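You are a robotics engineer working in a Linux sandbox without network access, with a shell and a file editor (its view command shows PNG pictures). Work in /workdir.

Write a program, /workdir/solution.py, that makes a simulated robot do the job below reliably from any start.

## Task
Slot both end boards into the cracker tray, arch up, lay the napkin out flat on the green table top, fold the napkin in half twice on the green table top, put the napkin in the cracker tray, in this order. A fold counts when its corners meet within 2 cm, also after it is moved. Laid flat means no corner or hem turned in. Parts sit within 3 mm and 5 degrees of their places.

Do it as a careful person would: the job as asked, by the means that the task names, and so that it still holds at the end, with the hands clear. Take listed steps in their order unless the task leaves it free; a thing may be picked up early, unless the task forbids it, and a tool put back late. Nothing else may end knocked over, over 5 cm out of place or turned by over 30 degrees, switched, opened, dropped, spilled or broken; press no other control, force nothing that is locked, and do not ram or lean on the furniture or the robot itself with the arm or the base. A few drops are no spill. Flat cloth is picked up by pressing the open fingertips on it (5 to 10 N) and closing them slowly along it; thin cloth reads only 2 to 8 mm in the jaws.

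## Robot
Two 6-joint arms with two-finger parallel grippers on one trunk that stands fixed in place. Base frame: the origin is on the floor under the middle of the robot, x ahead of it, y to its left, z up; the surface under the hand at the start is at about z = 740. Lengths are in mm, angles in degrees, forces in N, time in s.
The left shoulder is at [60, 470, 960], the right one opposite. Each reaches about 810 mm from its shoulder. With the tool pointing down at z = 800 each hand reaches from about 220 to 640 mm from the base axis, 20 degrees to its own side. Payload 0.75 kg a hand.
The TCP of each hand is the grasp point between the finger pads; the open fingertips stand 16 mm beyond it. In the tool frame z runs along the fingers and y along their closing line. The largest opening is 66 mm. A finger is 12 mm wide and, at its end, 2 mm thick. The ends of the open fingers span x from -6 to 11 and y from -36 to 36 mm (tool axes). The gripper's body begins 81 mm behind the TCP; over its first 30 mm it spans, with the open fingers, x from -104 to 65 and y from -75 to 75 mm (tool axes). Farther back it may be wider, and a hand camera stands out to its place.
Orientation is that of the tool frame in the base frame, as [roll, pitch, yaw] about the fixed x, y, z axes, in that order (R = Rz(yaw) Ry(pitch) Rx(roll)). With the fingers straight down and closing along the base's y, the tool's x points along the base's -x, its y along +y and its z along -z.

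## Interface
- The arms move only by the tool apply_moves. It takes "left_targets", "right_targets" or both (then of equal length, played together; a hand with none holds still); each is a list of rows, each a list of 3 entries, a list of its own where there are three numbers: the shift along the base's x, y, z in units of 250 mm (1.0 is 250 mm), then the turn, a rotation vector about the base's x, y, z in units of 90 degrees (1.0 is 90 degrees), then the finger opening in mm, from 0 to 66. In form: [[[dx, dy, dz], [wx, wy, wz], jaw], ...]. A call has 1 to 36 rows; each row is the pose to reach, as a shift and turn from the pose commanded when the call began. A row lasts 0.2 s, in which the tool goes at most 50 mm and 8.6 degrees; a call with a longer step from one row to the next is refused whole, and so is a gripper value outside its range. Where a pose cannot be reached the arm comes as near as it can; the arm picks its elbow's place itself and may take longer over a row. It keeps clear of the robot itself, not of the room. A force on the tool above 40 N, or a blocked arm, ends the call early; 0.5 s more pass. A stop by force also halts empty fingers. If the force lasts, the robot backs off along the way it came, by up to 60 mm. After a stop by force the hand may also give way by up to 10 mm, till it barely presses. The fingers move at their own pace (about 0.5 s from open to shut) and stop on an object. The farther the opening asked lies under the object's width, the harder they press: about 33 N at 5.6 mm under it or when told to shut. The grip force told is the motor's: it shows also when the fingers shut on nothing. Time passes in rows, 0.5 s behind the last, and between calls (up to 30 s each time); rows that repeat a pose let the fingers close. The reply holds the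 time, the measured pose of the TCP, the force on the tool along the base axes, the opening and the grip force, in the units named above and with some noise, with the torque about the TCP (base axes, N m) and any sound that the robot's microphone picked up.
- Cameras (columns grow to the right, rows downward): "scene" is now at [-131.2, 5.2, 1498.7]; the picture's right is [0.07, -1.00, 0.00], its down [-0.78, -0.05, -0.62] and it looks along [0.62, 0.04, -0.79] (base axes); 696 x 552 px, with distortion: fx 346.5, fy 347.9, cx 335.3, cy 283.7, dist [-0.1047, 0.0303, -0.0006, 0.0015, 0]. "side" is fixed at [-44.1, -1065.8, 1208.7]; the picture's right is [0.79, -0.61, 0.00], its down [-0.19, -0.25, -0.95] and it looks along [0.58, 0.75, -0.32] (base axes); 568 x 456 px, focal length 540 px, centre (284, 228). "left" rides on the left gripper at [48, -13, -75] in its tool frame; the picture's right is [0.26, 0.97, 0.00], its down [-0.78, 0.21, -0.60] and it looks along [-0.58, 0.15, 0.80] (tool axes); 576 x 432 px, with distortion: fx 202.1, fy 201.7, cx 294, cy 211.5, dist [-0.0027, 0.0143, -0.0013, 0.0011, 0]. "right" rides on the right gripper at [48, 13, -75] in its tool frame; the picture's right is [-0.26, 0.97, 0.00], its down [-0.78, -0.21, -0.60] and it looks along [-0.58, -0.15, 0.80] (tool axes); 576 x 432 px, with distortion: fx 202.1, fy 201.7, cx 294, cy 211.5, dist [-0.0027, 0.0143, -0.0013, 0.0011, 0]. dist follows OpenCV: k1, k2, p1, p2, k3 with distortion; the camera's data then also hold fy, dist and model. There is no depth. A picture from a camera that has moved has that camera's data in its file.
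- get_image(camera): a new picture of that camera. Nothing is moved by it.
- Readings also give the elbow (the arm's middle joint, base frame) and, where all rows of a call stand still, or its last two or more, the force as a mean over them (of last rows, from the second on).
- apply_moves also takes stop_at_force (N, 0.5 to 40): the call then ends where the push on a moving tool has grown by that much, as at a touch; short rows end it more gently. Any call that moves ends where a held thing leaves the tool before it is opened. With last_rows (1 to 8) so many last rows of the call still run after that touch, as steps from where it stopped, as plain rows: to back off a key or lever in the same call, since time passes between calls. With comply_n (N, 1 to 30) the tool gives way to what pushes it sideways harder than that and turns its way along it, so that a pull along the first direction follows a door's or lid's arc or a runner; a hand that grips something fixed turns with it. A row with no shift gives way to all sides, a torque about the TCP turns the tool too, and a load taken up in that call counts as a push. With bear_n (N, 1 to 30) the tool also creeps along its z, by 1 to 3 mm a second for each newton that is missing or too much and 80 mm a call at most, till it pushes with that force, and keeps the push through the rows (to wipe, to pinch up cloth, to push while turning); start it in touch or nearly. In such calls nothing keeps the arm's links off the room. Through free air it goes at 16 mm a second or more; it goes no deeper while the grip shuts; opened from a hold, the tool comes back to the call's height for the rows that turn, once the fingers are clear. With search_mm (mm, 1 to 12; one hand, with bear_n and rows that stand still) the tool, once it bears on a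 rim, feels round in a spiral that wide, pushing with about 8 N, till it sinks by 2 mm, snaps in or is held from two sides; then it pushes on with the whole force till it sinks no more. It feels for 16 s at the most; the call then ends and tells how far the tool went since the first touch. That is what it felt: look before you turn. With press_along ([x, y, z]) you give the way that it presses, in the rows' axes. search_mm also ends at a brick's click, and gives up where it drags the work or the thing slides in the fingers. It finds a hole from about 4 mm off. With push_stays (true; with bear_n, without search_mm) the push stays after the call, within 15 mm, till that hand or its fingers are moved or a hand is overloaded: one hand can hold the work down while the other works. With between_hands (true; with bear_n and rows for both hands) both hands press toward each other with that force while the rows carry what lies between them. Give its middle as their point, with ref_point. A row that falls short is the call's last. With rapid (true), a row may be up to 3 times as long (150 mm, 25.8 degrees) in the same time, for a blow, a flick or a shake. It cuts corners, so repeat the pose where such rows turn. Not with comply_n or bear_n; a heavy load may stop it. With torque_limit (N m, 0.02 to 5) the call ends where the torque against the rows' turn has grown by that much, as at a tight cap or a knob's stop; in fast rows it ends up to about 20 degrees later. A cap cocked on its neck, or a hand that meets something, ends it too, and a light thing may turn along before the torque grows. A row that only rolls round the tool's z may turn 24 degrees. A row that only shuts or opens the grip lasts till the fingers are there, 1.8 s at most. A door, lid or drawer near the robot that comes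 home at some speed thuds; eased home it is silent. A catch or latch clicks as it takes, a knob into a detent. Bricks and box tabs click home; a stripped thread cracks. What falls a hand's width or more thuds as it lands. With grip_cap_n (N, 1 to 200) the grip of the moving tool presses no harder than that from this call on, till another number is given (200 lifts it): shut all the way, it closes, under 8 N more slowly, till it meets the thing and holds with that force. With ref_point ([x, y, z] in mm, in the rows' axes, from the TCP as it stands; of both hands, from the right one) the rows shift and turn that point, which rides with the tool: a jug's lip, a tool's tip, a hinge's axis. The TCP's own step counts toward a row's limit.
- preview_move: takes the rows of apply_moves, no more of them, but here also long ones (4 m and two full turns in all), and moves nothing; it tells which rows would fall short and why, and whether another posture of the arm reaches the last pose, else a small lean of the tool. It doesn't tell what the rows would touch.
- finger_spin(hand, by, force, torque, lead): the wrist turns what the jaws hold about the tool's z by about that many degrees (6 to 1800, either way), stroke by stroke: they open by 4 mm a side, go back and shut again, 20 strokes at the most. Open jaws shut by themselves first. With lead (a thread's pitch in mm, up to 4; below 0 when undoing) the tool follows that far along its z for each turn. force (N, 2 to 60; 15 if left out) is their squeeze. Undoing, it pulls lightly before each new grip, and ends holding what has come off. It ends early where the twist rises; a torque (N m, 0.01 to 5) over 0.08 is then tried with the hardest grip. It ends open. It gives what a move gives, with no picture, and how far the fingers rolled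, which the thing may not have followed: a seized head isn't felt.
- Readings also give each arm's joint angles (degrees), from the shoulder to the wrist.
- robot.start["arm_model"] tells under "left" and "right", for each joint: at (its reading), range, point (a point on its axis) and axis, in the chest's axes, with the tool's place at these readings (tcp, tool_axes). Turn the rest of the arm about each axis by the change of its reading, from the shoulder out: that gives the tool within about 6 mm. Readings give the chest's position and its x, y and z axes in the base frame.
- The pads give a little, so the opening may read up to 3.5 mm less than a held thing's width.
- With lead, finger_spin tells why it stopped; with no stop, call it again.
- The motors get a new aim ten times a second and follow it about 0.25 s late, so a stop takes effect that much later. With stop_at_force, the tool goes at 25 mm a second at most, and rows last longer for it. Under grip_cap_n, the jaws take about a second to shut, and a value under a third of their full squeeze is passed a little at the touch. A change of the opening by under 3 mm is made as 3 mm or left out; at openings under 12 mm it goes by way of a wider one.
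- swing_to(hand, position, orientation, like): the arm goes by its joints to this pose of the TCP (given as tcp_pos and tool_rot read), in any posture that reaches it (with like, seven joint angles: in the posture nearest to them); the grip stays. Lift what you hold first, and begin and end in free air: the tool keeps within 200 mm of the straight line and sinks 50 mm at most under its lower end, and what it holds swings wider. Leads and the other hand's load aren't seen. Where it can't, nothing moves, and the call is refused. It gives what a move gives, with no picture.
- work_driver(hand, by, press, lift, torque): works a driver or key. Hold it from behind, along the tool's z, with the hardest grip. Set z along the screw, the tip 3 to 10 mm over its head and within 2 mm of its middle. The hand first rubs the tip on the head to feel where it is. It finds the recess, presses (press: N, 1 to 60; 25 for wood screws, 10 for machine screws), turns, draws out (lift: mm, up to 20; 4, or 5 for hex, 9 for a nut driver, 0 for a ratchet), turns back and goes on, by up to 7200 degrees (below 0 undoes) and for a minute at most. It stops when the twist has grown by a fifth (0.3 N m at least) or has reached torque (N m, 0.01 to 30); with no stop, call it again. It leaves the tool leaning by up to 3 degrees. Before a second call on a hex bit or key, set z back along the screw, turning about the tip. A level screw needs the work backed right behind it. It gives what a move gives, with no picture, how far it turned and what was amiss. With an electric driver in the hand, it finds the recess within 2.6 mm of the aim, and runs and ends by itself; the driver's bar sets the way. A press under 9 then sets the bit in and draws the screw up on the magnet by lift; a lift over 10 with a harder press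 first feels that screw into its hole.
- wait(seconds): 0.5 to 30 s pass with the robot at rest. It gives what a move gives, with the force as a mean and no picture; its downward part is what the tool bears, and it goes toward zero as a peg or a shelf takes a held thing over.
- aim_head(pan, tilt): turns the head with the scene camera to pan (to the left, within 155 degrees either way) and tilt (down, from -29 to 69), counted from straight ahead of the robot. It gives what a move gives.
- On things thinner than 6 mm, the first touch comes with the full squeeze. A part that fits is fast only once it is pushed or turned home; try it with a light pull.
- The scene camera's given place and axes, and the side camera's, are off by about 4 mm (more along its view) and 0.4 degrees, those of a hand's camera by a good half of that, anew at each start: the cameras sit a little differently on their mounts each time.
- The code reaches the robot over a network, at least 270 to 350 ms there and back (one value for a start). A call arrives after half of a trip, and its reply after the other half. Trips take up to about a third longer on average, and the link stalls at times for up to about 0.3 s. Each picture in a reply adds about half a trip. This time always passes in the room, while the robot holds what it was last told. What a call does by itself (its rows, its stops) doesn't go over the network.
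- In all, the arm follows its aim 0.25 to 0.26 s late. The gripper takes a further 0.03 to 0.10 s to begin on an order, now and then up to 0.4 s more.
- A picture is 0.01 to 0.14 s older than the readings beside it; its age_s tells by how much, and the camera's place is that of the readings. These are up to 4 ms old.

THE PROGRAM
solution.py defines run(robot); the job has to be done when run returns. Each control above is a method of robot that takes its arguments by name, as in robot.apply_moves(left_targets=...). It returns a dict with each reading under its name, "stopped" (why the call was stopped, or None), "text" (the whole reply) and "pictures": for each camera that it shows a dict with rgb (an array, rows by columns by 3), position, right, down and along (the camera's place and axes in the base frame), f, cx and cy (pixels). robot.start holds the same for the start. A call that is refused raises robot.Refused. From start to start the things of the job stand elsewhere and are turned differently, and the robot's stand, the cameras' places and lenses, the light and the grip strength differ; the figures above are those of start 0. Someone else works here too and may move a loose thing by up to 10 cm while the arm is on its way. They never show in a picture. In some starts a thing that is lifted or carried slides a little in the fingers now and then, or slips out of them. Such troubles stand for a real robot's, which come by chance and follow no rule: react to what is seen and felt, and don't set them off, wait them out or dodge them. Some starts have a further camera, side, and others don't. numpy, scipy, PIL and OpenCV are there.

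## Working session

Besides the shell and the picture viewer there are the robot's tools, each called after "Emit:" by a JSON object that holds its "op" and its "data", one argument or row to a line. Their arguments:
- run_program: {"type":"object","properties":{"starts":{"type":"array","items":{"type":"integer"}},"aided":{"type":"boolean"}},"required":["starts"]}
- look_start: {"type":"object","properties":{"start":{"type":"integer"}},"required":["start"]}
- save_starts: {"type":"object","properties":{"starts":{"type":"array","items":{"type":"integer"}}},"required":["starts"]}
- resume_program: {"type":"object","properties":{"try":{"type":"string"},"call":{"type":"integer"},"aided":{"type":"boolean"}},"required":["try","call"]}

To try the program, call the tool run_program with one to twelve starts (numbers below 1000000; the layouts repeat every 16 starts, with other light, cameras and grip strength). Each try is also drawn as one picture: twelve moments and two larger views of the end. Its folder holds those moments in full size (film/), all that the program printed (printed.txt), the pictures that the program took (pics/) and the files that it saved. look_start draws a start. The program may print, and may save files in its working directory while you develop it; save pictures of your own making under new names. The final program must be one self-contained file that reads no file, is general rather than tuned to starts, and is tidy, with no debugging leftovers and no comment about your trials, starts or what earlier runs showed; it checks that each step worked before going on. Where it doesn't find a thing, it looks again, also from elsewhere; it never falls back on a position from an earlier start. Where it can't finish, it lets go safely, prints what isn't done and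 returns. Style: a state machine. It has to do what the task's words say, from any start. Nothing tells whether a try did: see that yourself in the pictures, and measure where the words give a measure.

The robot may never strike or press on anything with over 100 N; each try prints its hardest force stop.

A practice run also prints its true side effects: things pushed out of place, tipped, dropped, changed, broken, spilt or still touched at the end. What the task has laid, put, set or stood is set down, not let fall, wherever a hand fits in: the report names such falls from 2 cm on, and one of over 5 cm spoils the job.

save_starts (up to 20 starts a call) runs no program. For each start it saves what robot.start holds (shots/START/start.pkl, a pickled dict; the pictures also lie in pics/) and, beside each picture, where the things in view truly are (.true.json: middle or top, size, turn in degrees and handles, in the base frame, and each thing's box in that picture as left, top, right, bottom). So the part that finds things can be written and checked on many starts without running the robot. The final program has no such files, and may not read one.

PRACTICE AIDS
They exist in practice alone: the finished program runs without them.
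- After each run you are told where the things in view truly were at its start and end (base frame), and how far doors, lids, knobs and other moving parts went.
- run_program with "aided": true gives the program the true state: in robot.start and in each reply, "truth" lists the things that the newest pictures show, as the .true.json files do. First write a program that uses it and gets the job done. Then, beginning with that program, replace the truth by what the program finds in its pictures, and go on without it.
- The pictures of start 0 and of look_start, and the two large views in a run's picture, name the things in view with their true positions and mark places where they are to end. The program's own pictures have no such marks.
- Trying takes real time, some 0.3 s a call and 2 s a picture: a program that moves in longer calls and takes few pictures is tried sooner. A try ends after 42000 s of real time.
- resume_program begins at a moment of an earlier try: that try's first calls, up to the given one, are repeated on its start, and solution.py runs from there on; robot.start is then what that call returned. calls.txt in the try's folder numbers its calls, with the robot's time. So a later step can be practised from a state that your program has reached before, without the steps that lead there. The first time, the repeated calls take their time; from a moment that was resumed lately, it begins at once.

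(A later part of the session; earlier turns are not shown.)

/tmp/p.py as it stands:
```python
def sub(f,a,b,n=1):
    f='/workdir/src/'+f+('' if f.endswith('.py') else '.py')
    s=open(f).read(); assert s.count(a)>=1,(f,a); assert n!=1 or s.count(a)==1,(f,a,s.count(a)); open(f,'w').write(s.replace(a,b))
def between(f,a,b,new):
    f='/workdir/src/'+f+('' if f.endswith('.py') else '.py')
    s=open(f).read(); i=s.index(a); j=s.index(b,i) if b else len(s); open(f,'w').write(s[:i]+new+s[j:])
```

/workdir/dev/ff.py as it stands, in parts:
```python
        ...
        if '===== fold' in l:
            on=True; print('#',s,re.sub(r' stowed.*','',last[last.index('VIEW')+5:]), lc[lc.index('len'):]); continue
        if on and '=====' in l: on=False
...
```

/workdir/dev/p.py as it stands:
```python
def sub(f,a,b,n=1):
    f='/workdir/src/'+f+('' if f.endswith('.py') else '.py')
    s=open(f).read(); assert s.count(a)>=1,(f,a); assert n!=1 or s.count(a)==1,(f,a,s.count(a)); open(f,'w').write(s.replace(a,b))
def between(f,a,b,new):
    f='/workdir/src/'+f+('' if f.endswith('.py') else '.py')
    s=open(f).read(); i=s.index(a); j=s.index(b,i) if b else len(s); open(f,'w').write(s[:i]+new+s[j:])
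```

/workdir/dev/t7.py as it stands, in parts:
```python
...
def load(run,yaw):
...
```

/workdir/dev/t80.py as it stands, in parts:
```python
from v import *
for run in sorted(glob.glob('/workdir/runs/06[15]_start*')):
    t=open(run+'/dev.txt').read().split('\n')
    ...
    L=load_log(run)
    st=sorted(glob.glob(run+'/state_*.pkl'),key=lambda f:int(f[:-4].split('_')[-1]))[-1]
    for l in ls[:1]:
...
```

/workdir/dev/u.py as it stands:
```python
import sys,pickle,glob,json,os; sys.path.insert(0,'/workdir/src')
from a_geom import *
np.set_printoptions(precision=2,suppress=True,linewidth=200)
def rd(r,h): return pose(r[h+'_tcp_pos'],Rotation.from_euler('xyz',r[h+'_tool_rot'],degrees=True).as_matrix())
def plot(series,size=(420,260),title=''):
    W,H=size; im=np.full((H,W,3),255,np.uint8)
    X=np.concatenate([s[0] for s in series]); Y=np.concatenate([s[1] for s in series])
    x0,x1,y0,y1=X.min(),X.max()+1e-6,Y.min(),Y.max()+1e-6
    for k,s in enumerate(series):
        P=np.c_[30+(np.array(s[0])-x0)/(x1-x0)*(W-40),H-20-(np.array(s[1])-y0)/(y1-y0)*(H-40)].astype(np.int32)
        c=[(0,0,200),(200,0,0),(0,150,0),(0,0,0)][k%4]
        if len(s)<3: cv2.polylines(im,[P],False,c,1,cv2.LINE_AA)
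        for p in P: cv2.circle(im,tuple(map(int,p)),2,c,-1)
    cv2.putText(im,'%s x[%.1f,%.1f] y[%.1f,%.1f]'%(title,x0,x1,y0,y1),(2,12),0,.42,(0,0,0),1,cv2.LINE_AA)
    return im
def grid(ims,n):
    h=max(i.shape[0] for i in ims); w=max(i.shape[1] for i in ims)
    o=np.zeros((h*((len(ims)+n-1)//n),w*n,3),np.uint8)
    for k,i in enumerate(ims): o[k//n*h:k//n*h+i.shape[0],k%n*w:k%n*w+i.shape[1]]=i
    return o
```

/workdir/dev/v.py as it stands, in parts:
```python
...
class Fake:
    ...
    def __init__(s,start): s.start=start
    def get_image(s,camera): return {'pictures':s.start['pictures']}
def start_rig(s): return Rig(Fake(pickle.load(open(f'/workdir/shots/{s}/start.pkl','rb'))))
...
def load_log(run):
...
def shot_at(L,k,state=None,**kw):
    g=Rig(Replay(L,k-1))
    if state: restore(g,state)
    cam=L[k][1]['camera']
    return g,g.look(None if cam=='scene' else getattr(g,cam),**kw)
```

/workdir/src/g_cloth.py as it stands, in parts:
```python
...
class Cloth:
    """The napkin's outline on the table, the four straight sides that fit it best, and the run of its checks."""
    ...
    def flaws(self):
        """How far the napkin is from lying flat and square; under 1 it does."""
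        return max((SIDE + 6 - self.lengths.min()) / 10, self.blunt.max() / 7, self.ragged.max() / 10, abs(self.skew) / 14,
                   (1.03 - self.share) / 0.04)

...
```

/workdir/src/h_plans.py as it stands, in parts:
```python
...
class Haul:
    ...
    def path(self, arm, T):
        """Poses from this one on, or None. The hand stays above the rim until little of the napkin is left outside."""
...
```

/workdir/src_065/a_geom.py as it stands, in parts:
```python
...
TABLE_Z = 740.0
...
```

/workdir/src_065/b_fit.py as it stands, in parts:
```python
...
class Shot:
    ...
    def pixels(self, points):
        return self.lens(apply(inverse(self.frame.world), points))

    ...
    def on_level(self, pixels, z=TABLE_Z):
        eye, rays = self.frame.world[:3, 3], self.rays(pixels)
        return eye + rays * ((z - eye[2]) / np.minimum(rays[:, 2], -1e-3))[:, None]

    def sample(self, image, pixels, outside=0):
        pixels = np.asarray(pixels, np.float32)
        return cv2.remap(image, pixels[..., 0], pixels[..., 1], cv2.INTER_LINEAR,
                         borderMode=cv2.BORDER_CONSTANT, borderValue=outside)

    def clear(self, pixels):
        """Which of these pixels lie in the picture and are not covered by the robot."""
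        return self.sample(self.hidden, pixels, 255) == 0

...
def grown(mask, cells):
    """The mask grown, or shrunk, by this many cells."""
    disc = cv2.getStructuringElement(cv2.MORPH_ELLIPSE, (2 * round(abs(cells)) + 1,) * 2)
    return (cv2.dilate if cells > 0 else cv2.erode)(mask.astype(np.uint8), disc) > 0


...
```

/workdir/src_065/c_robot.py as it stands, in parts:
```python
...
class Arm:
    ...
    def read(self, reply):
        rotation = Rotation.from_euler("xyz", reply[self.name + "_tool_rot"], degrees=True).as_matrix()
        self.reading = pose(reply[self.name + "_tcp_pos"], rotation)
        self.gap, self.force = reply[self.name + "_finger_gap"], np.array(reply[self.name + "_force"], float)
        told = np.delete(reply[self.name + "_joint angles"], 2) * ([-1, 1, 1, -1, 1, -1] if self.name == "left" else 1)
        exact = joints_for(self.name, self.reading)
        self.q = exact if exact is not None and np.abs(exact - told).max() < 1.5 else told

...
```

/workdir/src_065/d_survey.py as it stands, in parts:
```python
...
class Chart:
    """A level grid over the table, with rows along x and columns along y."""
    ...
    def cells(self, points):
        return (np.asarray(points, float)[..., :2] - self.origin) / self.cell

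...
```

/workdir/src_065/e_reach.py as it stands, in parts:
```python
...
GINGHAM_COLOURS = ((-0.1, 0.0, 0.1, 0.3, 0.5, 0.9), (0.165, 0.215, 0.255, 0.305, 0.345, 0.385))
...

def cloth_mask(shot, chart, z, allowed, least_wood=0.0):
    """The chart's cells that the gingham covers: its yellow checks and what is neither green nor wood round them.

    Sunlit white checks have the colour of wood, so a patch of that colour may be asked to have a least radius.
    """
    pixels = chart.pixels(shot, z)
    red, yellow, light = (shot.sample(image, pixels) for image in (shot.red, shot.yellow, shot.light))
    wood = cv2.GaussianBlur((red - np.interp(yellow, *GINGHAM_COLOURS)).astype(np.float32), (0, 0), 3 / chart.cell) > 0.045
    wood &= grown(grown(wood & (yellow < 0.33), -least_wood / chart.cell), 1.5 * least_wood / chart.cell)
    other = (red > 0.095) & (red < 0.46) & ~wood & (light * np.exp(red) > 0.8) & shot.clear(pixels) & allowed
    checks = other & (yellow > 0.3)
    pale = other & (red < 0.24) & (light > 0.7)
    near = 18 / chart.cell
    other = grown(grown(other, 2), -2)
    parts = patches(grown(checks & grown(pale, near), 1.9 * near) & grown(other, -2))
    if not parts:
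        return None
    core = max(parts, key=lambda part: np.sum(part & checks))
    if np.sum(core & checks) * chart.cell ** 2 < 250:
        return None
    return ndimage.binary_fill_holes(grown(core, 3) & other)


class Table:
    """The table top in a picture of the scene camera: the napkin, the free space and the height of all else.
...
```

View /workdir/v/a.png

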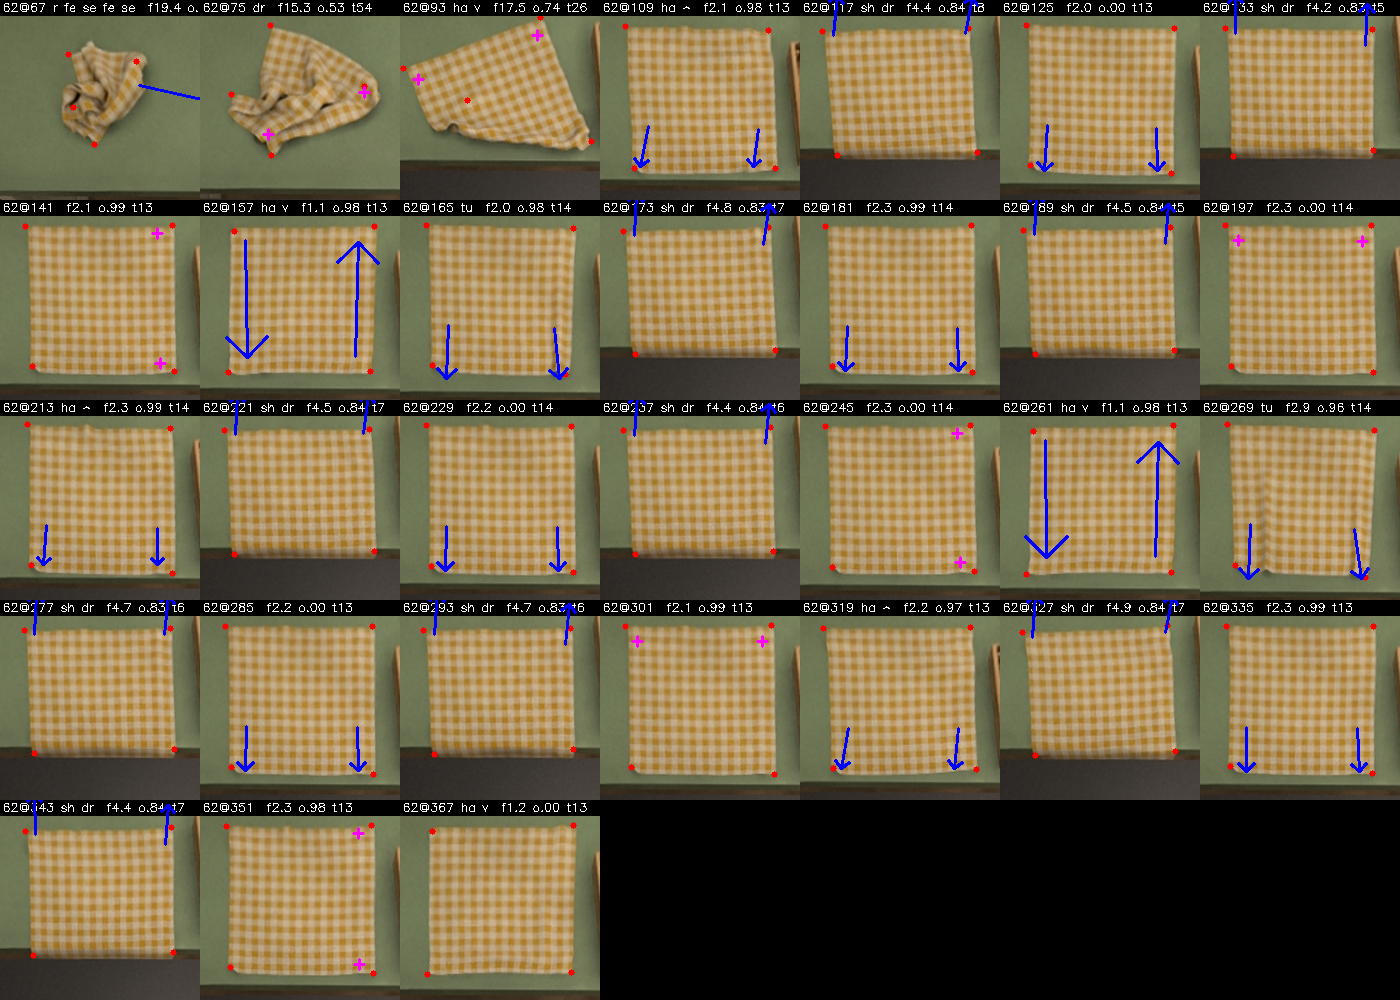

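```bash
cd /workdir/dev; for s in 48 50 57 51 58; do echo "=== $s"; grep -E "=====|cloth \[|VIEW" ../runs/065_start$s/dev.txt | awk '/===== fold/{exit} /===== draw_back/{skip=2; next} skip>0{skip--; next} /===== spread/{next} {print}' | sed 's/stowed.*//; s/^\[[0-9]* t[0-9]* r[0-9]*\]    cloth.*len/len/; s/ d \[.*//; s/^\[[0-9]* t[0-9]* r[0-9]*\] VIEW//; s/ t[0-9]* r[0-9]*//' | grep -v board | grep -v orient | tr -s ' ' | sed -E 's/\(-?[0-9]+,-?[0-9]+,(-?[0-9]+)\)/\1/g' | paste - - - ; done; PX=200 python3 sq.py 065 49 | tail -1
```

```text
=== 48
 0 1 1 1 top 63 open 0.28	len [217. 185. 213. 172.] blunt [63. 7. 14. 22.] rag [50. 15. 24. 39.] area 0.28 skew 16 flaws 18.7	[93] ===== drag
 1 1 1 1 top 61 open 0.45	len [170. 275. 281. 254.] blunt [31. 20. 10. 9.] rag [57. 7. 39. 21.] area 0.45 skew -7 flaws 17.6	[101] ===== hang
 1 1 1 1 top 30 open 0.90	len [342. 316. 341. 342.] blunt [ 3. 36. 3. 3.] rag [30. 28. 3. 2.] area 0.94 skew 1 flaws 5.1	[119] ===== turn
 1 1 1 1 top 24 open 0.84	len [330. 310. 335. 319.] blunt [43. 1. 1. 1.] rag [20. 11. 2. 36.] area 0.87 skew 22 flaws 6.2	[127] ===== shove
 1 1 1 1 top 5 open 0.99	len [346. 345. 345. 343.] blunt [10. 1. 2. 1.] rag [3. 7. 2. 5.] area 1.03 skew 15 flaws 1.4	[143] ===== turn
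 1 1 1 1 top 10 open 0.99	len [345. 341. 347. 342.] blunt [ 3. 3. 2. 10.] rag [5. 2. 5. 3.] area 1.02 skew -18 flaws 1.4	[151] ===== shove
 1 1 1 1 top 5 open 1.00	len [347. 346. 347. 348.] blunt [2. 1. 2. 8.] rag [1. 3. 3. 2.] area 1.04 skew -7 flaws 1.1	[167] ===== shove
 1 1 1 1 top 8 open 1.00	len [348. 340. 347. 350.] blunt [1. 1. 1. 8.] rag [1. 4. 4. 3.] area 1.04 skew -11 flaws 1.2	[183] ===== hang
 1 1 1 1 top 10 open 0.99	len [344. 349. 344. 341.] blunt [5. 3. 7. 2.] rag [2. 3. 3. 7.] area 1.02 skew 6 flaws 1.0	[199] ===== shove
 1 1 1 1 top 5 open 1.00	len [347. 343. 347. 349.] blunt [6. 1. 4. 4.] rag [2. 1. 1. 4.] area 1.04 skew 4 flaws 0.9	
=== 50
 1 1 1 3 top 54 open 0.29	len [241. 186. 217. 168.] blunt [54. 6. 20. 16.] rag [41. 15. 17. 42.] area 0.31 skew 18 flaws 18.0	[60] ===== drag
 1 1 1 1 top 37 open 0.59	len [299. 306. 301. 234.] blunt [73. 8. 4. 3.] rag [51. 14. 42. 77.] area 0.60 skew -63 flaws 11.2	[68] ===== hang
 1 1 1 1 top 30 open 0.86	len [320. 343. 306. 337.] blunt [ 1. 12. 2. 2.] rag [12. 15. 21. 12.] area 0.92 skew -24 flaws 4.0	[90] ===== turn
 14 1 1 2 top 30 open 0.75	len [329. 261. 374. 330.] blunt [14. 37. 12. 2.] rag [36. 42. 17. 12.] area 0.80 skew 110 flaws 8.5	[98] ===== shove
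 9 1 1 1 top 17 open 0.95	len [383. 321. 365. 335.] blunt [10. 34. 4. 0.] rag [28. 34. 30. 8.] area 1.00 skew 20 flaws 4.9	[114] ===== turn
 2 3 1 1 top 18 open 0.96	len [370. 343. 374. 339.] blunt [25. 33. 15. 4.] rag [25. 31. 21. 27.] area 1.02 skew -11 flaws 4.7	[122] ===== shove
 1 1 1 1 top 15 open 0.96	len [374. 346. 371. 341.] blunt [32. 31. 11. 6.] rag [21. 31. 25. 28.] area 1.04 skew -8 flaws 4.6	[138] ===== shove
 2 1 1 2 top 16 open 0.99	len [370. 341. 374. 342.] blunt [ 7. 27. 13. 6.] rag [22. 30. 27. 8.] area 1.06 skew -6 flaws 3.9	[154] ===== turn
 1 1 17 2 top 30 open 0.80	len [304. 303. 366. 300.] blunt [2. 4. 2. 4.] rag [67. 29. 23. 35.] area 0.84 skew 65 flaws 6.7	[162] ===== shove
 1 1 1 1 top 8 open 0.99	len [333. 347. 374. 339.] blunt [5. 1. 2. 3.] rag [19. 21. 20. 8.] area 1.04 skew 42 flaws 3.0	[178] ===== turn
 7 1 1 1 top 29 open 0.86	len [344. 281. 357. 343.] blunt [ 4. 12. 2. 9.] rag [10. 37. 21. 2.] area 0.90 skew -44 flaws 6.5	[186] ===== shove
 1 1 1 1 top 5 open 1.00	len [341. 345. 370. 344.] blunt [4. 1. 7. 6.] rag [16. 19. 8. 3.] area 1.04 skew 9 flaws 1.9	[202] ===== hang
 2 1 1 1 top 23 open 0.95	len [346. 348. 310. 341.] blunt [7. 6. 5. 4.] rag [ 5. 2. 15. 2.] area 0.97 skew 14 flaws 3.6	[218] ===== shove
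 2 1 2 1 top 5 open 1.00	len [346. 346. 345. 346.] blunt [3. 3. 3. 4.] rag [2. 3. 3. 2.] area 1.03 skew 6 flaws 0.6	
=== 57
 0 1 1 1 top 53 open 0.33	len [251. 192. 221. 181.] blunt [61. 16. 32. 13.] rag [52. 22. 31. 44.] area 0.32 skew 16 flaws 17.8	[64] ===== drag
 1 1 1 1 top 30 open 0.65	len [271. 290. 282. 351.] blunt [93. 39. 5. 13.] rag [67. 28. 12. 49.] area 0.67 skew -34 flaws 13.3	[72] ===== hang
 1 1 1 1 top 22 open 0.85	len [327. 296. 347. 308.] blunt [ 7. 24. 2. 2.] rag [16. 6. 2. 3.] area 0.87 skew 1 flaws 5.0	[90] ===== turn
 1 1 3 1 top 23 open 0.80	len [307. 319. 300. 311.] blunt [42. 1. 4. 4.] rag [20. 13. 5. 22.] area 0.81 skew 10 flaws 5.9	[98] ===== shove
 1 1 5 1 top 14 open 0.99	len [339. 341. 345. 339.] blunt [22. 1. 3. 3.] rag [18. 4. 1. 10.] area 1.00 skew 5 flaws 3.1	[114] ===== turn
 1 1 1 1 top 18 open 0.96	len [346. 329. 340. 344.] blunt [ 1. 3. 12. 10.] rag [ 2. 7. 12. 5.] area 0.99 skew -16 flaws 1.7	[122] ===== shove
 1 1 1 1 top 7 open 1.00	len [346. 342. 344. 344.] blunt [2. 3. 2. 7.] rag [1. 4. 2. 4.] area 1.02 skew -8 flaws 1.1	[138] ===== shove
 1 1 1 1 top 6 open 1.00	len [346. 342. 345. 343.] blunt [2. 2. 2. 7.] rag [1. 3. 2. 4.] area 1.02 skew -8 flaws 1.0	[154] ===== hang
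 2 1 1 1 top 9 open 0.99	len [343. 347. 339. 337.] blunt [1. 2. 8. 3.] rag [2. 3. 3. 7.] area 1.01 skew 7 flaws 1.2	[170] ===== shove
 1 1 1 1 top 5 open 0.99	len [346. 341. 345. 345.] blunt [3. 1. 2. 3.] rag [1. 3. 1. 3.] area 1.03 skew 2 flaws 0.5	
=== 51
 0 1 1 1 top 55 open 0.32	len [232. 207. 221. 145.] blunt [27. 3. 32. 20.] rag [18. 14. 36. 38.] area 0.31 skew 21 flaws 20.1	[66] ===== drag
 1 3 1 1 top 36 open 0.69	len [279. 298. 309. 318.] blunt [72. 9. 9. 16.] rag [60. 11. 16. 35.] area 0.70 skew 23 flaws 10.2	[74] ===== hang
 1 1 11 1 top 25 open 0.87	len [321. 339. 318. 344.] blunt [ 1. 38. 13. 3.] rag [30. 18. 10. 2.] area 0.92 skew -7 flaws 5.4	[92] ===== turn
 1 1 3 1 top 20 open 0.88	len [344. 319. 346. 299.] blunt [46. 18. 4. 1.] rag [19. 12. 2. 38.] area 0.91 skew 3 flaws 6.6	[100] ===== hang
 1 0 5 1 top 26 open 0.83	len [317. 339. 325. 303.] blunt [ 3. 36. 18. 2.] rag [30. 11. 17. 10.] area 0.87 skew -1 flaws 5.2	[108] ===== turn
 1 1 3 1 top 46 open 0.77	len [305. 334. 352. 244.] blunt [11. 23. 11. 5.] rag [13. 6. 5. 24.] area 0.79 skew -26 flaws 10.2	[116] ===== hang
 1 1 1 1 top 29 open 0.95	len [333. 341. 349. 341.] blunt [13. 25. 9. 0.] rag [17. 8. 4. 5.] area 0.99 skew 0 flaws 3.6	[132] ===== turn
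 2 1 1 1 top 23 open 0.92	len [341. 343. 343. 318.] blunt [39. 10. 1. 8.] rag [16. 10. 2. 26.] area 0.95 skew 17 flaws 5.5	[140] ===== shove
 1 1 1 1 top 6 open 1.00	len [349. 343. 348. 345.] blunt [5. 2. 1. 6.] rag [2. 6. 2. 6.] area 1.04 skew 8 flaws 0.8	
=== 58
 1 1 1 22 top 57 open 0.30	len [231. 198. 200. 163.] blunt [43. 4. 1. 8.] rag [37. 4. 33. 51.] area 0.30 skew 9 flaws 18.3	[62] ===== drag
 1 6 1 1 top 42 open 0.53	len [306. 285. 267. 236.] blunt [84. 9. 12. 11.] rag [44. 7. 47. 76.] area 0.53 skew -27 flaws 12.4	[70] ===== hang
 1 1 1 1 top 42 open 0.79	len [304. 295. 348. 300.] blunt [54. 1. 2. 2.] rag [39. 3. 2. 25.] area 0.80 skew 10 flaws 7.7	[88] ===== hang
 0 1 1 1 top 19 open 0.79	len [339. 312. 321. 285.] blunt [28. 53. 19. 4.] rag [30. 34. 10. 15.] area 0.80 skew 26 flaws 7.6	[96] ===== hang
 1 1 7 1 top 24 open 0.89	len [308. 340. 306. 342.] blunt [13. 2. 4. 1.] rag [37. 14. 4. 37.] area 0.92 skew 18 flaws 4.0	[117] ===== shove
 1 1 1 1 top 8 open 1.00	len [348. 347. 345. 341.] blunt [4. 3. 4. 3.] rag [37. 24. 2. 23.] area 1.04 skew 4 flaws 3.7	[133] ===== shove
 1 1 1 1 top 10 open 0.99	len [346. 344. 347. 345.] blunt [4. 2. 3. 3.] rag [2. 4. 2. 3.] area 1.03 skew 5 flaws 0.5	
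```

View /workdir/v/a.png

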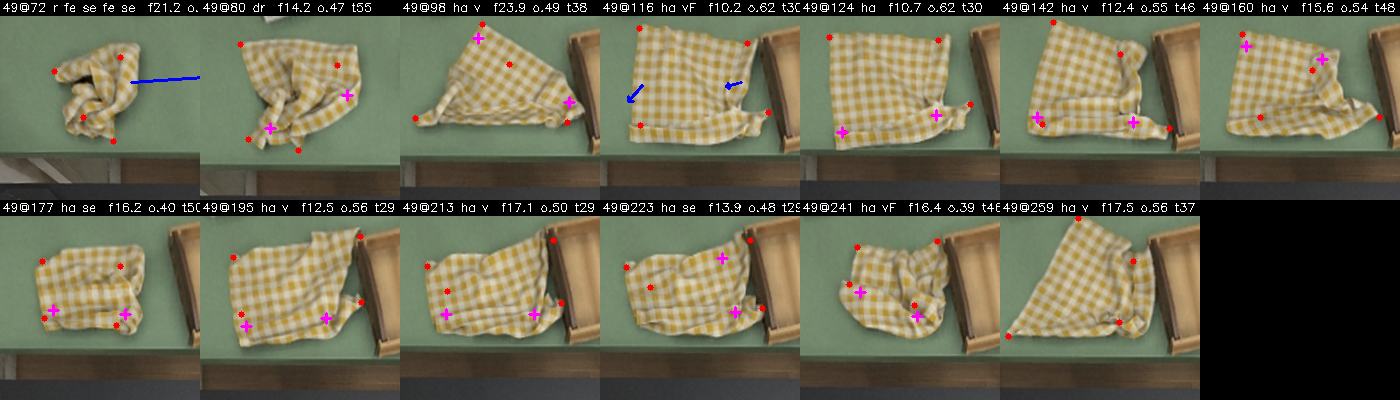

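```bash
cd /workdir/dev; cat > t82.py <<'E'
from v import *
ims=[]
for run,ks in (('065_start50',(138,154,202)),('065_start58',(133,)),('065_start48',(167,)),('065_start57',(138,))):
    L=load_log(run)
    for k in ks:
        st='/workdir/runs/%s/state_%d.pkl'%(run,k); d=pickle.load(open(st,'rb'))
        g,sh=shot_at(L,k,st); t=Table(sh,d['tray']); c=Cloth(t)
        ch=Chart((200,700),(-260,330),1.25); im=sh.sample(sh.rgb,ch.pixels(sh,TABLE_Z))[:,:,::-1].astype(np.uint8).copy()
        cv2.polylines(im,[ch.cells(c.outline)[:,::-1].round().astype(np.int32)],True,(0,0,255),1)
        for p in c.corners: cv2.circle(im,tuple(ch.cells(p)[::-1].round().astype(int)),2,(255,0,0),-1)
        ims.append(im[::-1,::-1]); print(run,k,c.flaws,c.blunt.round(),c.ragged.round())
cv2.imwrite('/workdir/v/a.png',np.vstack([np.hstack(ims[:3]),np.hstack(ims[3:])]))
E
python3 t82.py; sed -n '/^def lay_paths/,/^def plan_hang/p' ../src/h_plans.py; grep -E "edges|lay end|take |SETBACK in hang|stretched" ../runs/065_start49/dev.txt | cut -c1-200 | head -44
```

```text
065_start50 138 4.597017168816742 [32. 31. 11.  6.] [21. 31. 25. 28.]
065_start50 154 3.897008544989802 [ 7. 27. 13.  6.] [22. 30. 27.  8.]
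065_start50 202 1.8670701742579356 [4. 1. 7. 6.] [16. 19.  8.  3.]
065_start58 133 3.7129578682496756 [4. 3. 4. 3.] [37. 24.  2. 23.]
065_start48 167 1.1438309466551693 [2. 1. 2. 8.] [1. 3. 3. 2.]
065_start57 138 1.0637405359738994 [2. 3. 2. 7.] [1. 4. 2. 4.]
def lay_paths(table, pair, lay, course, lift=True, twist=0.0):
    """Paths that take held cloth to the start of a lay's course and along it, or None."""
    top = np.array([pair.middle[0], pair.middle[1], course[0][2]])
    stations = [pair.station(pair.middle + UP * 30), pair.station(top)] if lift else []
    stations.append(pair.station((top + course[0]) / 2 + UP * 15, pair.line + wrap(lay.line - pair.line) / 2))
    return table.carry(pair.poses, stations + [pair.station(place, lay.line) for place in course], twist)


def best_lay(ranked, paths_of):
    """The best (lay, paths) of the first few (cost, lay) that are unlike each other, or None."""
    plans, tried = [], []
    for cost, lay in sorted(ranked, key=lambda item: item[0]):
        if len(tried) >= 30 or plans and (len(tried) >= 8 or min(plan[0] for plan in plans) < cost + 0.6):
            break
        if any(np.linalg.norm(lay.end - other.end) + 100 * np.linalg.norm(lay.travel - other.travel) < 22 for other in tried):
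            continue
        tried.append(lay)
        paths = paths_of(lay)
        if paths:
            plans.append((cost + 0.7 * sum(askew(path[-1]) for path in paths.values()), lay, paths))
    return min(plans, key=lambda plan: plan[0])[1:] if plans else None


def free_middle(table):
    """The middle of the place where the napkin has most room to lie open within both arms' reach."""
    def cost(item):
        return item[0] + (np.linalg.norm(item[1].end - [400 + SIDE / 2, 50, TABLE_Z]) / 50) ** 2

    lay = min(lays(table, SIDE + 20, SIDE, [90], [-1], [SIDE], 6), key=cost)[1]
    return lay.end - SIDE / 2 * lay.travel


def openings(table, home, way, span):
    """(cost, lay) of the lays that spread the whole napkin, toward the robot (way 1) or away from it."""
    return [(cost + (np.linalg.norm(lay.end - SIDE / 2 * lay.travel - home) / 45) ** 2
             + ((lay.line - 90) / 25) ** 2 + strain(lay, span, WHOLE_HANG, HEM_LEAD), lay)
            for cost, lay in lays(table, SIDE + 10, SIDE, (70, 80, 90, 100, 110), [way], (360, 385, 410), 8)]


def hem_first(table, paths, travel):
    """The paths of a hem course with the fingers pointing ahead while they come down, so that the hem lands ahead."""
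    def pointing(arm, T):
        ahead = math.degrees(math.asin(T[:3, 2] @ travel))
        turned = (about_tips(T, np.cross(travel, UP) * max(lean - ahead, 0)) for lean in (26, 18, 10))
        return next((P for P in turned if arm.slack(P) > 3 and table.admits(P, 2)), T)

    return {arm: path[:-3] + [pointing(arm, T) for T in path[-3:-1]] + path[-2:] for arm, path in paths.items()}


def plan_opening(table, pair, home, way):
    """(lay, paths) that lay hanging cloth out open, in this way if it can be."""
    for way in (way, -way):
        plan = best_lay(openings(table, home, way, pair.span),
                        lambda lay: lay_paths(table, pair, lay, lay.hem_course(), lift=False, twist=36))
        if plan:
            return plan[0], hem_first(table, plan[1], plan[0].travel)
    raise Setback("there is no room to lay the napkin out")


def plan_lift(table, pair, home):
    """Paths that lift held cloth off the table, with the hands side by side over its free middle; or None."""
    top = np.array([min(home[0], 420), min(home[1], 90), TABLE_Z + SIDE + 30])
    swing = wrap(90 - pair.line)
    return table.carry(pair.poses, [pair.station(pair.middle + UP * 30)] + [
        pair.station(pair.middle + (top - pair.middle) * [part ** 2, part ** 2, part], pair.line + swing * part ** 2)
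        for part in (0.45, 0.75, 1.0)])


def plan_setting_down(table, holding, home):
    """Paths that lift held cloth clear of the tray and trail it down onto the table's free middle."""
    middle = np.mean([arm.tip for arm in holding], axis=0)
    top = np.array([middle[0], middle[1], max(middle[2], TABLE_Z + 300)])
    ways = [np.array([1.0, 0, 0]), np.array([0, -1.0, 0])][::1 if middle[1] > home[1] - 160 else -1]
    for way, reach in itertools.product(ways, (1.0, 0.5, 0.0)):
        places = [home + way * ahead * reach + UP * height for ahead, height in ((90, top[2] - TABLE_Z), (-10, 150), (-110, 10))]
        paths = table.carry({arm: arm.pose for arm in holding}, [
            {arm: (arm.tip + place - middle, tool_yaw(arm.pose)) for arm in holding} for place in [top] + places])
        if paths:
            return paths
    return {arm: arm.nearest(shifted(arm.pose, UP * (TABLE_Z + LOW_THINGS + 10 - middle[2]))) for arm in holding}


def edge_grasps(table, cloth, arms, a, b, margin):
    """(cost, poses) to pinch the cloth at both ends of a stretch of its outline, for either order of the hands."""
    ends, found = [], []
    for tip, along in ((a, unit(b - a)), (b, unit(a - b))):
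        spots = [(cloth.spot(tip, bearing(along) + 90 + skew, PINCH_GAP, margin), skew) for skew in (0, -15, 15, -30, 30, -50, 50)]
        ends.append((tip, along, [(spot, skew) for spot, skew in spots if spot is not None]))
    for order in (ends, ends[::-1]):
        if order[0][1][1] < 0.3:
            found.append(best_together({arm: [
                (0.5 * cost + (abs(skew) / 25) ** 1.5 + max(np.linalg.norm(spot - tip) - 44, 0) / 15, T) for spot, skew in spots
                for cost, T in table.stances(arm, spot, bearing(along) + 90 + skew)]
                for arm, (tip, along, spots) in zip(arms, order)}, PINCH_GAP))
    return [grasp for grasp in found if grasp and Pair(grasp[1]).span > 110]


def plan_hang(table, edges, cloth, arms, home, margin):
[80 t169 r463] edges [(4.8, [582, 87], [591, 336]), (5.9, [573, 357], [337, 311]), (6.2, [582, 87], [573, 357])]
[80 t169 r465] take l [385. 288.] yaw 115 lean 0 r [462. 108.] yaw -115 lean 40
[89 t202 r713] stretched l tip [ 418.  281. 1111.] F [ 6. -9.  2.] gap 2.6 fl 1.5 r tip [ 404.    2. 1116.] F [-2.  2. -3.] gap 2.0 fl -1.0 span 280
[90 t202 r719] lay end [320. 122.] line 90 travel [-1.  0.] run 360  l [355. 261.] yaw 89 lean 0 r [355. -17.] yaw -103 lean 6
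[98 t223 r899] edges [(3.6, [493, -29], [613, 165]), (3.9, [613, 165], [370, 314]), (4.2, [613, 165], [388, 318])]
[98 t223 r900] take l [575. 172.] yaw -130 lean 10 r [425. -41.] yaw -80 lean 5
[107 t248 r1038] stretched l tip [ 409.  242. 1105.] F [-4.  2. -4.] gap 1.8 fl -0.2 r tip [ 406.  -24. 1109.] F [ 0.  1. -1.] gap 1.8 fl 0.1 span 266
[108 t248 r1047] lay end [320. 122.] line 90 travel [-1.  0.] run 360 FLIP l [355. 254.] yaw -94 lean 0 r [355. -10.] yaw -41 lean 0
[116 t277 r1269] edges [(3.0, [569, -15], [608, 237]), (3.3, [608, 237], [332, 265]), (5.3, [569, -15], [606, 184])]
[124 t298 r1368] edges [(2.5, [568, 7], [574, 281]), (2.9, [558, 291], [299, 274]), (3.2, [299, 274], [350, -25])]
[124 t298 r1369] take l [339. 261.] yaw 100 lean 0 r [379.  40.] yaw -80 lean 20
[133 t326 r1561] stretched l tip [ 412.  224. 1111.] F [-6.  2. -5.] gap 2.0 fl 0.9 r tip [ 406.   -7. 1112.] F [4. 5. 4.] gap 2.4 fl -0.1 span 231
[134 t326 r1565] lay end [320. 122.] line 90 travel [-1.  0.] run 360  l [355. 237.] yaw 88 lean 0 r [355.   7.] yaw -88 lean 12
[142 t348 r1703] edges [(3.7, [349, 252], [332, -69]), (4.0, [604, 195], [349, 252]), (4.2, [604, 195], [403, 251])]
[142 t348 r1705] take l [384. 229.] yaw -93 lean 5 r [372.   5.] yaw -78 lean 5
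[151 t379 r1957] stretched l tip [ 411.  261. 1111.] F [-5.  1. -4.] gap 2.2 fl 0.3 r tip [ 405.   -3. 1115.] F [4. 7. 3.] gap 2.9 fl 0.7 span 263
[152 t379 r1961] lay end [320. 146.] line 90 travel [-1.  0.] run 360  l [355. 277.] yaw -89 lean 0 r [355.  15.] yaw -69 lean 6
[160 t402 r2153] edges [(3.9, [571, 259], [349, 293]), (4.2, [580, 251], [349, 293]), (5.2, [536, 34], [580, 251])]
[160 t402 r2156] take l [543. 247.] yaw -102 lean 0 r [514.  69.] yaw 28 lean 40
[170 t433 r2306] stretched l tip [ 408.  193. 1106.] F [-5.  4. -5.] gap 2.0 fl -0.4 r tip [ 405.   15. 1112.] F [3. 5. 3.] gap 2.2 fl 1.0 span 179
[171 t433 r2317] SETBACK in hang there is no room to lay the napkin out
[177 t461 r2491] edges [(5.2, [545, 35], [511, 260]), (6.2, [545, 35], [536, 199]), (6.6, [527, 19], [511, 260])]
[177 t461 r2494] take l [388. 233.] yaw -91 lean 5 r [378.  62.] yaw -91 lean 20
[186 t490 r2673] stretched l tip [ 410.  202. 1112.] F [-4.  1. -2.] gap 1.8 fl 1.2 r tip [ 401.   22. 1113.] F [-3. -1. -2.] gap 1.8 fl 0.4 span 180
[187 t490 r2677] lay end [320. 122.] line 90 travel [-1.  0.] run 360  l [355. 211.] yaw -85 lean 0 r [355.  33.] yaw -81 lean 18
[195 t513 r2830] edges [(3.1, [605, -41], [547, 248]), (5.7, [605, -41], [504, 259]), (6.1, [547, 248], [329, 228])]
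[195 t513 r2839] take l [374. 216.] yaw 97 lean 0 r [393.  28.] yaw 97 lean 15
[204 t549 r3077] stretched l tip [ 413.  207. 1114.] F [-5.  2. -4.] gap 2.2 fl 0.9 r tip [ 409.   12. 1113.] F [5. 7. 4.] gap 2.2 fl 0.9 span 195
[205 t549 r3081] lay end [320.  98.] line 90 travel [-1.  0.] run 360  l [355. 195.] yaw 88 lean 0 r [355.   1.] yaw 91 lean 12
[213 t571 r3267] edges [(3.8, [575, -33], [500, 240]), (5.1, [575, -33], [454, 243]), (5.9, [372, -74], [575, -33])]
[213 t571 r3268] take l [373. 192.] yaw -90 lean 10 r [372. -15.] yaw -90 lean 0
[219 t592 r3410] SETBACK in take the napkin slipped from the fingers
[219 t592 r3410] SETBACK in hang the napkin slipped from the fingers
[223 t600 r3442] edges [(3.8, [569, -33], [499, 238]), (4.7, [569, -33], [465, 242]), (5.4, [363, -75], [569, -33])]
[223 t600 r3444] take l [506.  12.] yaw 169 lean 20 r [378. -19.] yaw 169 lean 45
[232 t631 r3729] stretched l tip [ 410.  174. 1111.] F [-3.  2. -3.] gap 1.8 fl 0.6 r tip [ 407.   37. 1112.] F [4. 4. 3.] gap 2.2 fl 0.0 span 138
[233 t631 r3741] lay end [320.  98.] line 90 travel [-1.  0.] run 360 FLIP l [355. 166.] yaw -108 lean 18 r [355.  30.] yaw -105 lean 18
[241 t660 r4024] edges [(7.6, [384, -41], [574, -32]), (8.0, [574, -32], [555, 161]), (9.9, [345, 0], [574, -32])]
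[241 t660 r4027] take l [448. 154.] yaw -113 lean 15 r [391.  18.] yaw -113 lean 15
[250 t694 r4312] stretched l tip [ 406.  254. 1111.] F [-4.  0. -4.] gap 1.8 fl 1.5 r tip [ 405.   35. 1107.] F [-1.  2. -0.] gap 2.0 fl 0.2 span 219
[251 t694 r4316] lay end [320. 122.] line 90 travel [-1.  0.] run 360  l [355. 231.] yaw -93 lean 0 r [355.  13.] yaw -89 lean 6
```

View /workdir/v/a.png

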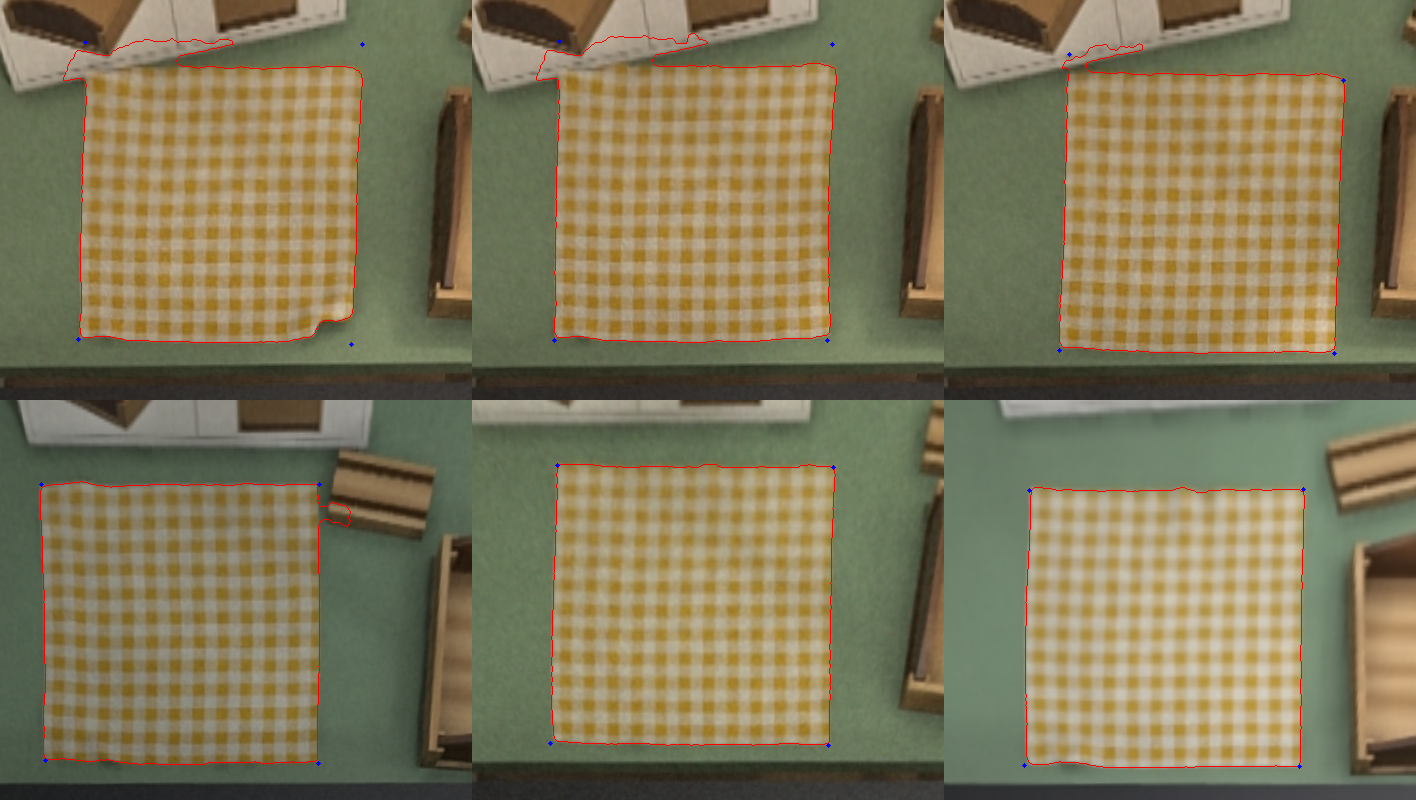

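```bash
cd /workdir/dev; cat > t83.py <<'E'
from v import *
ims=[]
for run,ks in (('065_start50',(138,202)),('065_start58',(133,))):
    L=load_log(run)
    for k in ks:
        st='/workdir/runs/%s/state_%d.pkl'%(run,k); d=pickle.load(open(st,'rb'))
        g,sh=shot_at(L,k,st); ch=Chart((480,720),(-200,300),1.1); px=ch.pixels(sh,TABLE_Z)
        red,yel=sh.sample(sh.red,px),sh.sample(sh.yellow,px)
        f=lambda a,lo,hi:cv2.applyColorMap(np.clip((a-lo)/(hi-lo)*255,0,255).astype(np.uint8),cv2.COLORMAP_TURBO)[::-1,::-1]
        ims.append(np.hstack([f(red,0,.4),f(yel,-.25,.35),f(red-np.interp(yel,*GINGHAM_COLOURS),-.15,.15)]))
cv2.imwrite('/workdir/v/a.png',np.vstack(ims))
for run in sorted(glob.glob('/workdir/runs/06[15]_start*')):
    t=open(run+'/dev.txt').read().split('\n'); ks=[int(l[1:l.index(' ')]) for l in t if '===== fold' in l or '===== shove' in l]
    if not ks: continue
    L=load_log(run); k=ks[-1]; st=run+'/state_%d.pkl'%k; d=pickle.load(open(st,'rb')); g,sh=shot_at(L,k,st); t=Table(sh,d['tray'])
    px=t.chart.pixels(sh,TABLE_Z); red,yel,li=[sh.sample(i,px) for i in (sh.red,sh.yellow,sh.light)]
    m=grown(t.cloth,-5); w=m&(yel<np.percentile(yel[m],15))
    lf=[x for x in L[k][2]['truth'] if x['name']=='leaflet'][0]['centre']; P=sh.on_level(sh.pixels([np.array(lf)-[0,0,100]]))[0]
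    p=(np.hypot(t.chart.x-P[0],t.chart.y-P[1])<110)&(li>.9)&(red>.08)&(red<.25)&~grown(t.cloth,8)
    q=lambda a:np.round(np.percentile(a,[5,50,95]),2).tolist() if len(a) else None
    print(run[-11:],'white red',q(red[w]),'yel',q(yel[w]),'| paper red',q(red[p]),'yel',q(yel[p]))
E
python3 t83.py
```

```text
Traceback (most recent call last):
  File "/workdir/dev/t83.py", line 18, in <module>
    lf=[x for x in L[k][2]['truth'] if x['name']=='leaflet'][0]['centre']; P=sh.on_level(sh.pixels([np.array(lf)-[0,0,100]]))[0]
       ~~~~~~~~~~~~~~~~~~~~~~~~~~~~~~~~~~~~~~~~~~~~~~~~~~~~~^^^
IndexError: list index out of range
```

View /workdir/v/a.png

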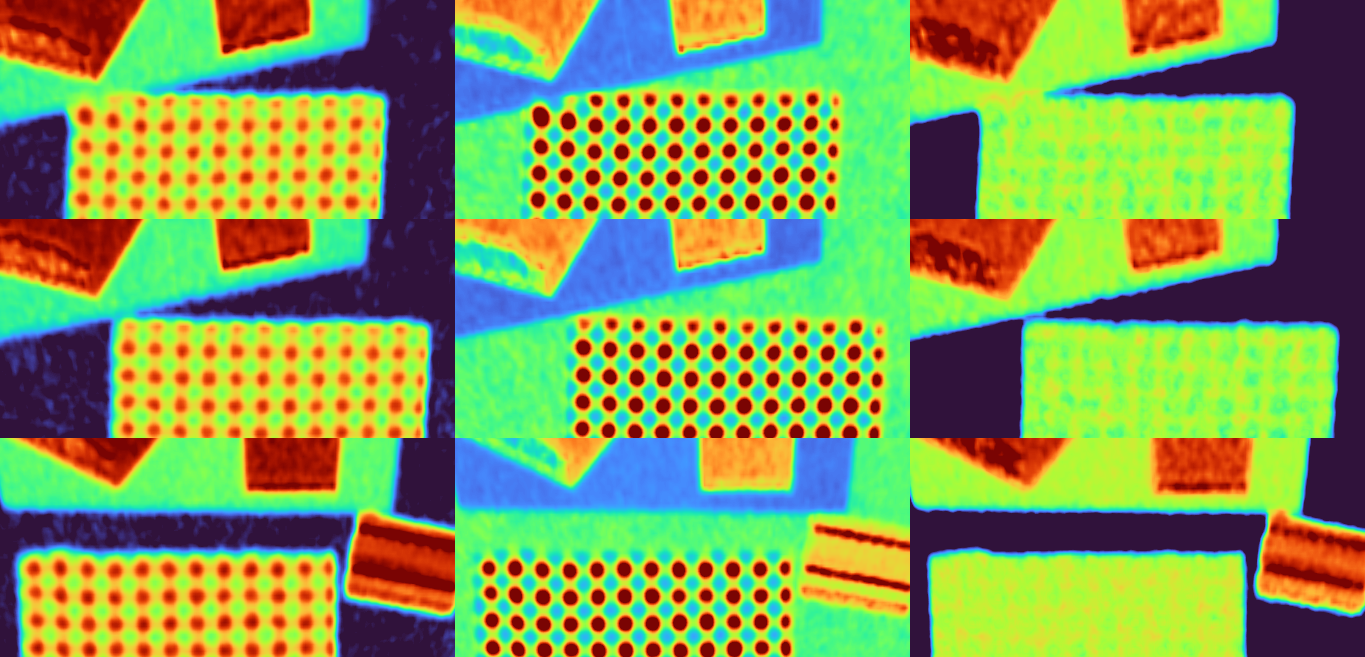

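```bash
cd /workdir; cp -r src src_066; python3 - <<'E'
import sys; sys.path.insert(0,'dev')
from p import *
sub('e_reach','''    wood &= grown(grown(wood & (yellow < 0.33), -least_wood / chart.cell), 1.5 * least_wood / chart.cell)
    other = (red > 0.095) & (red < 0.46) & ~wood & (light * np.exp(red) > 0.8) & shot.clear(pixels) & allowed
''','''    wood &= grown(grown(grown(wood & (yellow < 0.33), 2), -2 - least_wood / chart.cell), 1.5 * least_wood / chart.cell)
    paper = ndimage.binary_dilation(grown(yellow < -0.1, -9 / chart.cell), iterations=25, mask=yellow < -0.07)
    other = (red > 0.095) & (red < 0.46) & ~wood & ~grown(paper, 1) & (light * np.exp(red) > 0.8) & shot.clear(pixels) & allowed
''')
sub('e_reach','what is neither green nor wood round them','what is not green, wood or paper round them')
sub('g_cloth','self.blunt.max() / 7, self.ragged.max() / 10','max(self.blunt / [10, 7, 7, 10]), self.ragged.max() / 10')
E
cd dev; cat > t84.py <<'E'
from v import *
import v
from multiprocessing import Pool
G={}
exec(''.join(open(f).read() for f in sorted(glob.glob('/workdir/src_066/[a-e]_*.py'))),G)
new,old=v.cloth_mask,G['cloth_mask']
def one(run):
    t=open(run+'/dev.txt').read().split('\n'); ks=[int(l[1:l.index(' ')]) for l in t if 'VIEW' in l]
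    if not ks: return []
    L=load_log(run); out=[]; st=sorted(glob.glob(run+'/state_*.pkl'),key=lambda f:int(f[:-4].split('_')[-1]))[-1]; d=pickle.load(open(st,'rb'))
    for k in ks[::2] if run[-2:] not in('50','58') else ks:
        if L[k][0]!='get_image': continue
        g,sh=shot_at(L,k,st); T=[]
        for f in (old,new): v.cloth_mask=f; T.append(Table(sh,d['tray']))
        a,b=[np.zeros_like(t.berth,bool) if t.cloth is None else t.cloth for t in T]
        diff=int((a^b).sum()); fl=[(t.stowed is None,bool(t.draped)) for t in T]
        if diff>25 or fl[0]!=fl[1]:
            im=sh.sample(sh.rgb,T[0].chart.pixels(sh,TABLE_Z))[:,:,::-1].astype(np.uint8).copy()
            for m,c in((a,(0,0,255)),(b,(255,0,0))): cv2.drawContours(im,cv2.findContours(m.astype(np.uint8),cv2.RETR_LIST,cv2.CHAIN_APPROX_NONE)[0],-1,c,1)
            im=im[60:340,250:560][::-1,::-1].copy(); cv2.putText(im,'%s@%d %d %s'%(run[-2:],k,diff,fl[0]!=fl[1]),(2,275),0,.45,(255,255,255)); out.append(im)
    return out
ims=sum(Pool(2).map(one,sorted(glob.glob('/workdir/runs/06[15]_start*')),1),[]); print(len(ims)); ims=ims[:20]
ims+=[ims[0]*0]*(-len(ims)%5)
cv2.imwrite('/workdir/v/a.png',np.vstack([np.hstack(ims[i:i+5]) for i in range(0,len(ims),5)]))
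E
time python3 t84.py
```

```text
47
real	2m24.099s
user	4m39.063s
sys	0m3.978s
```

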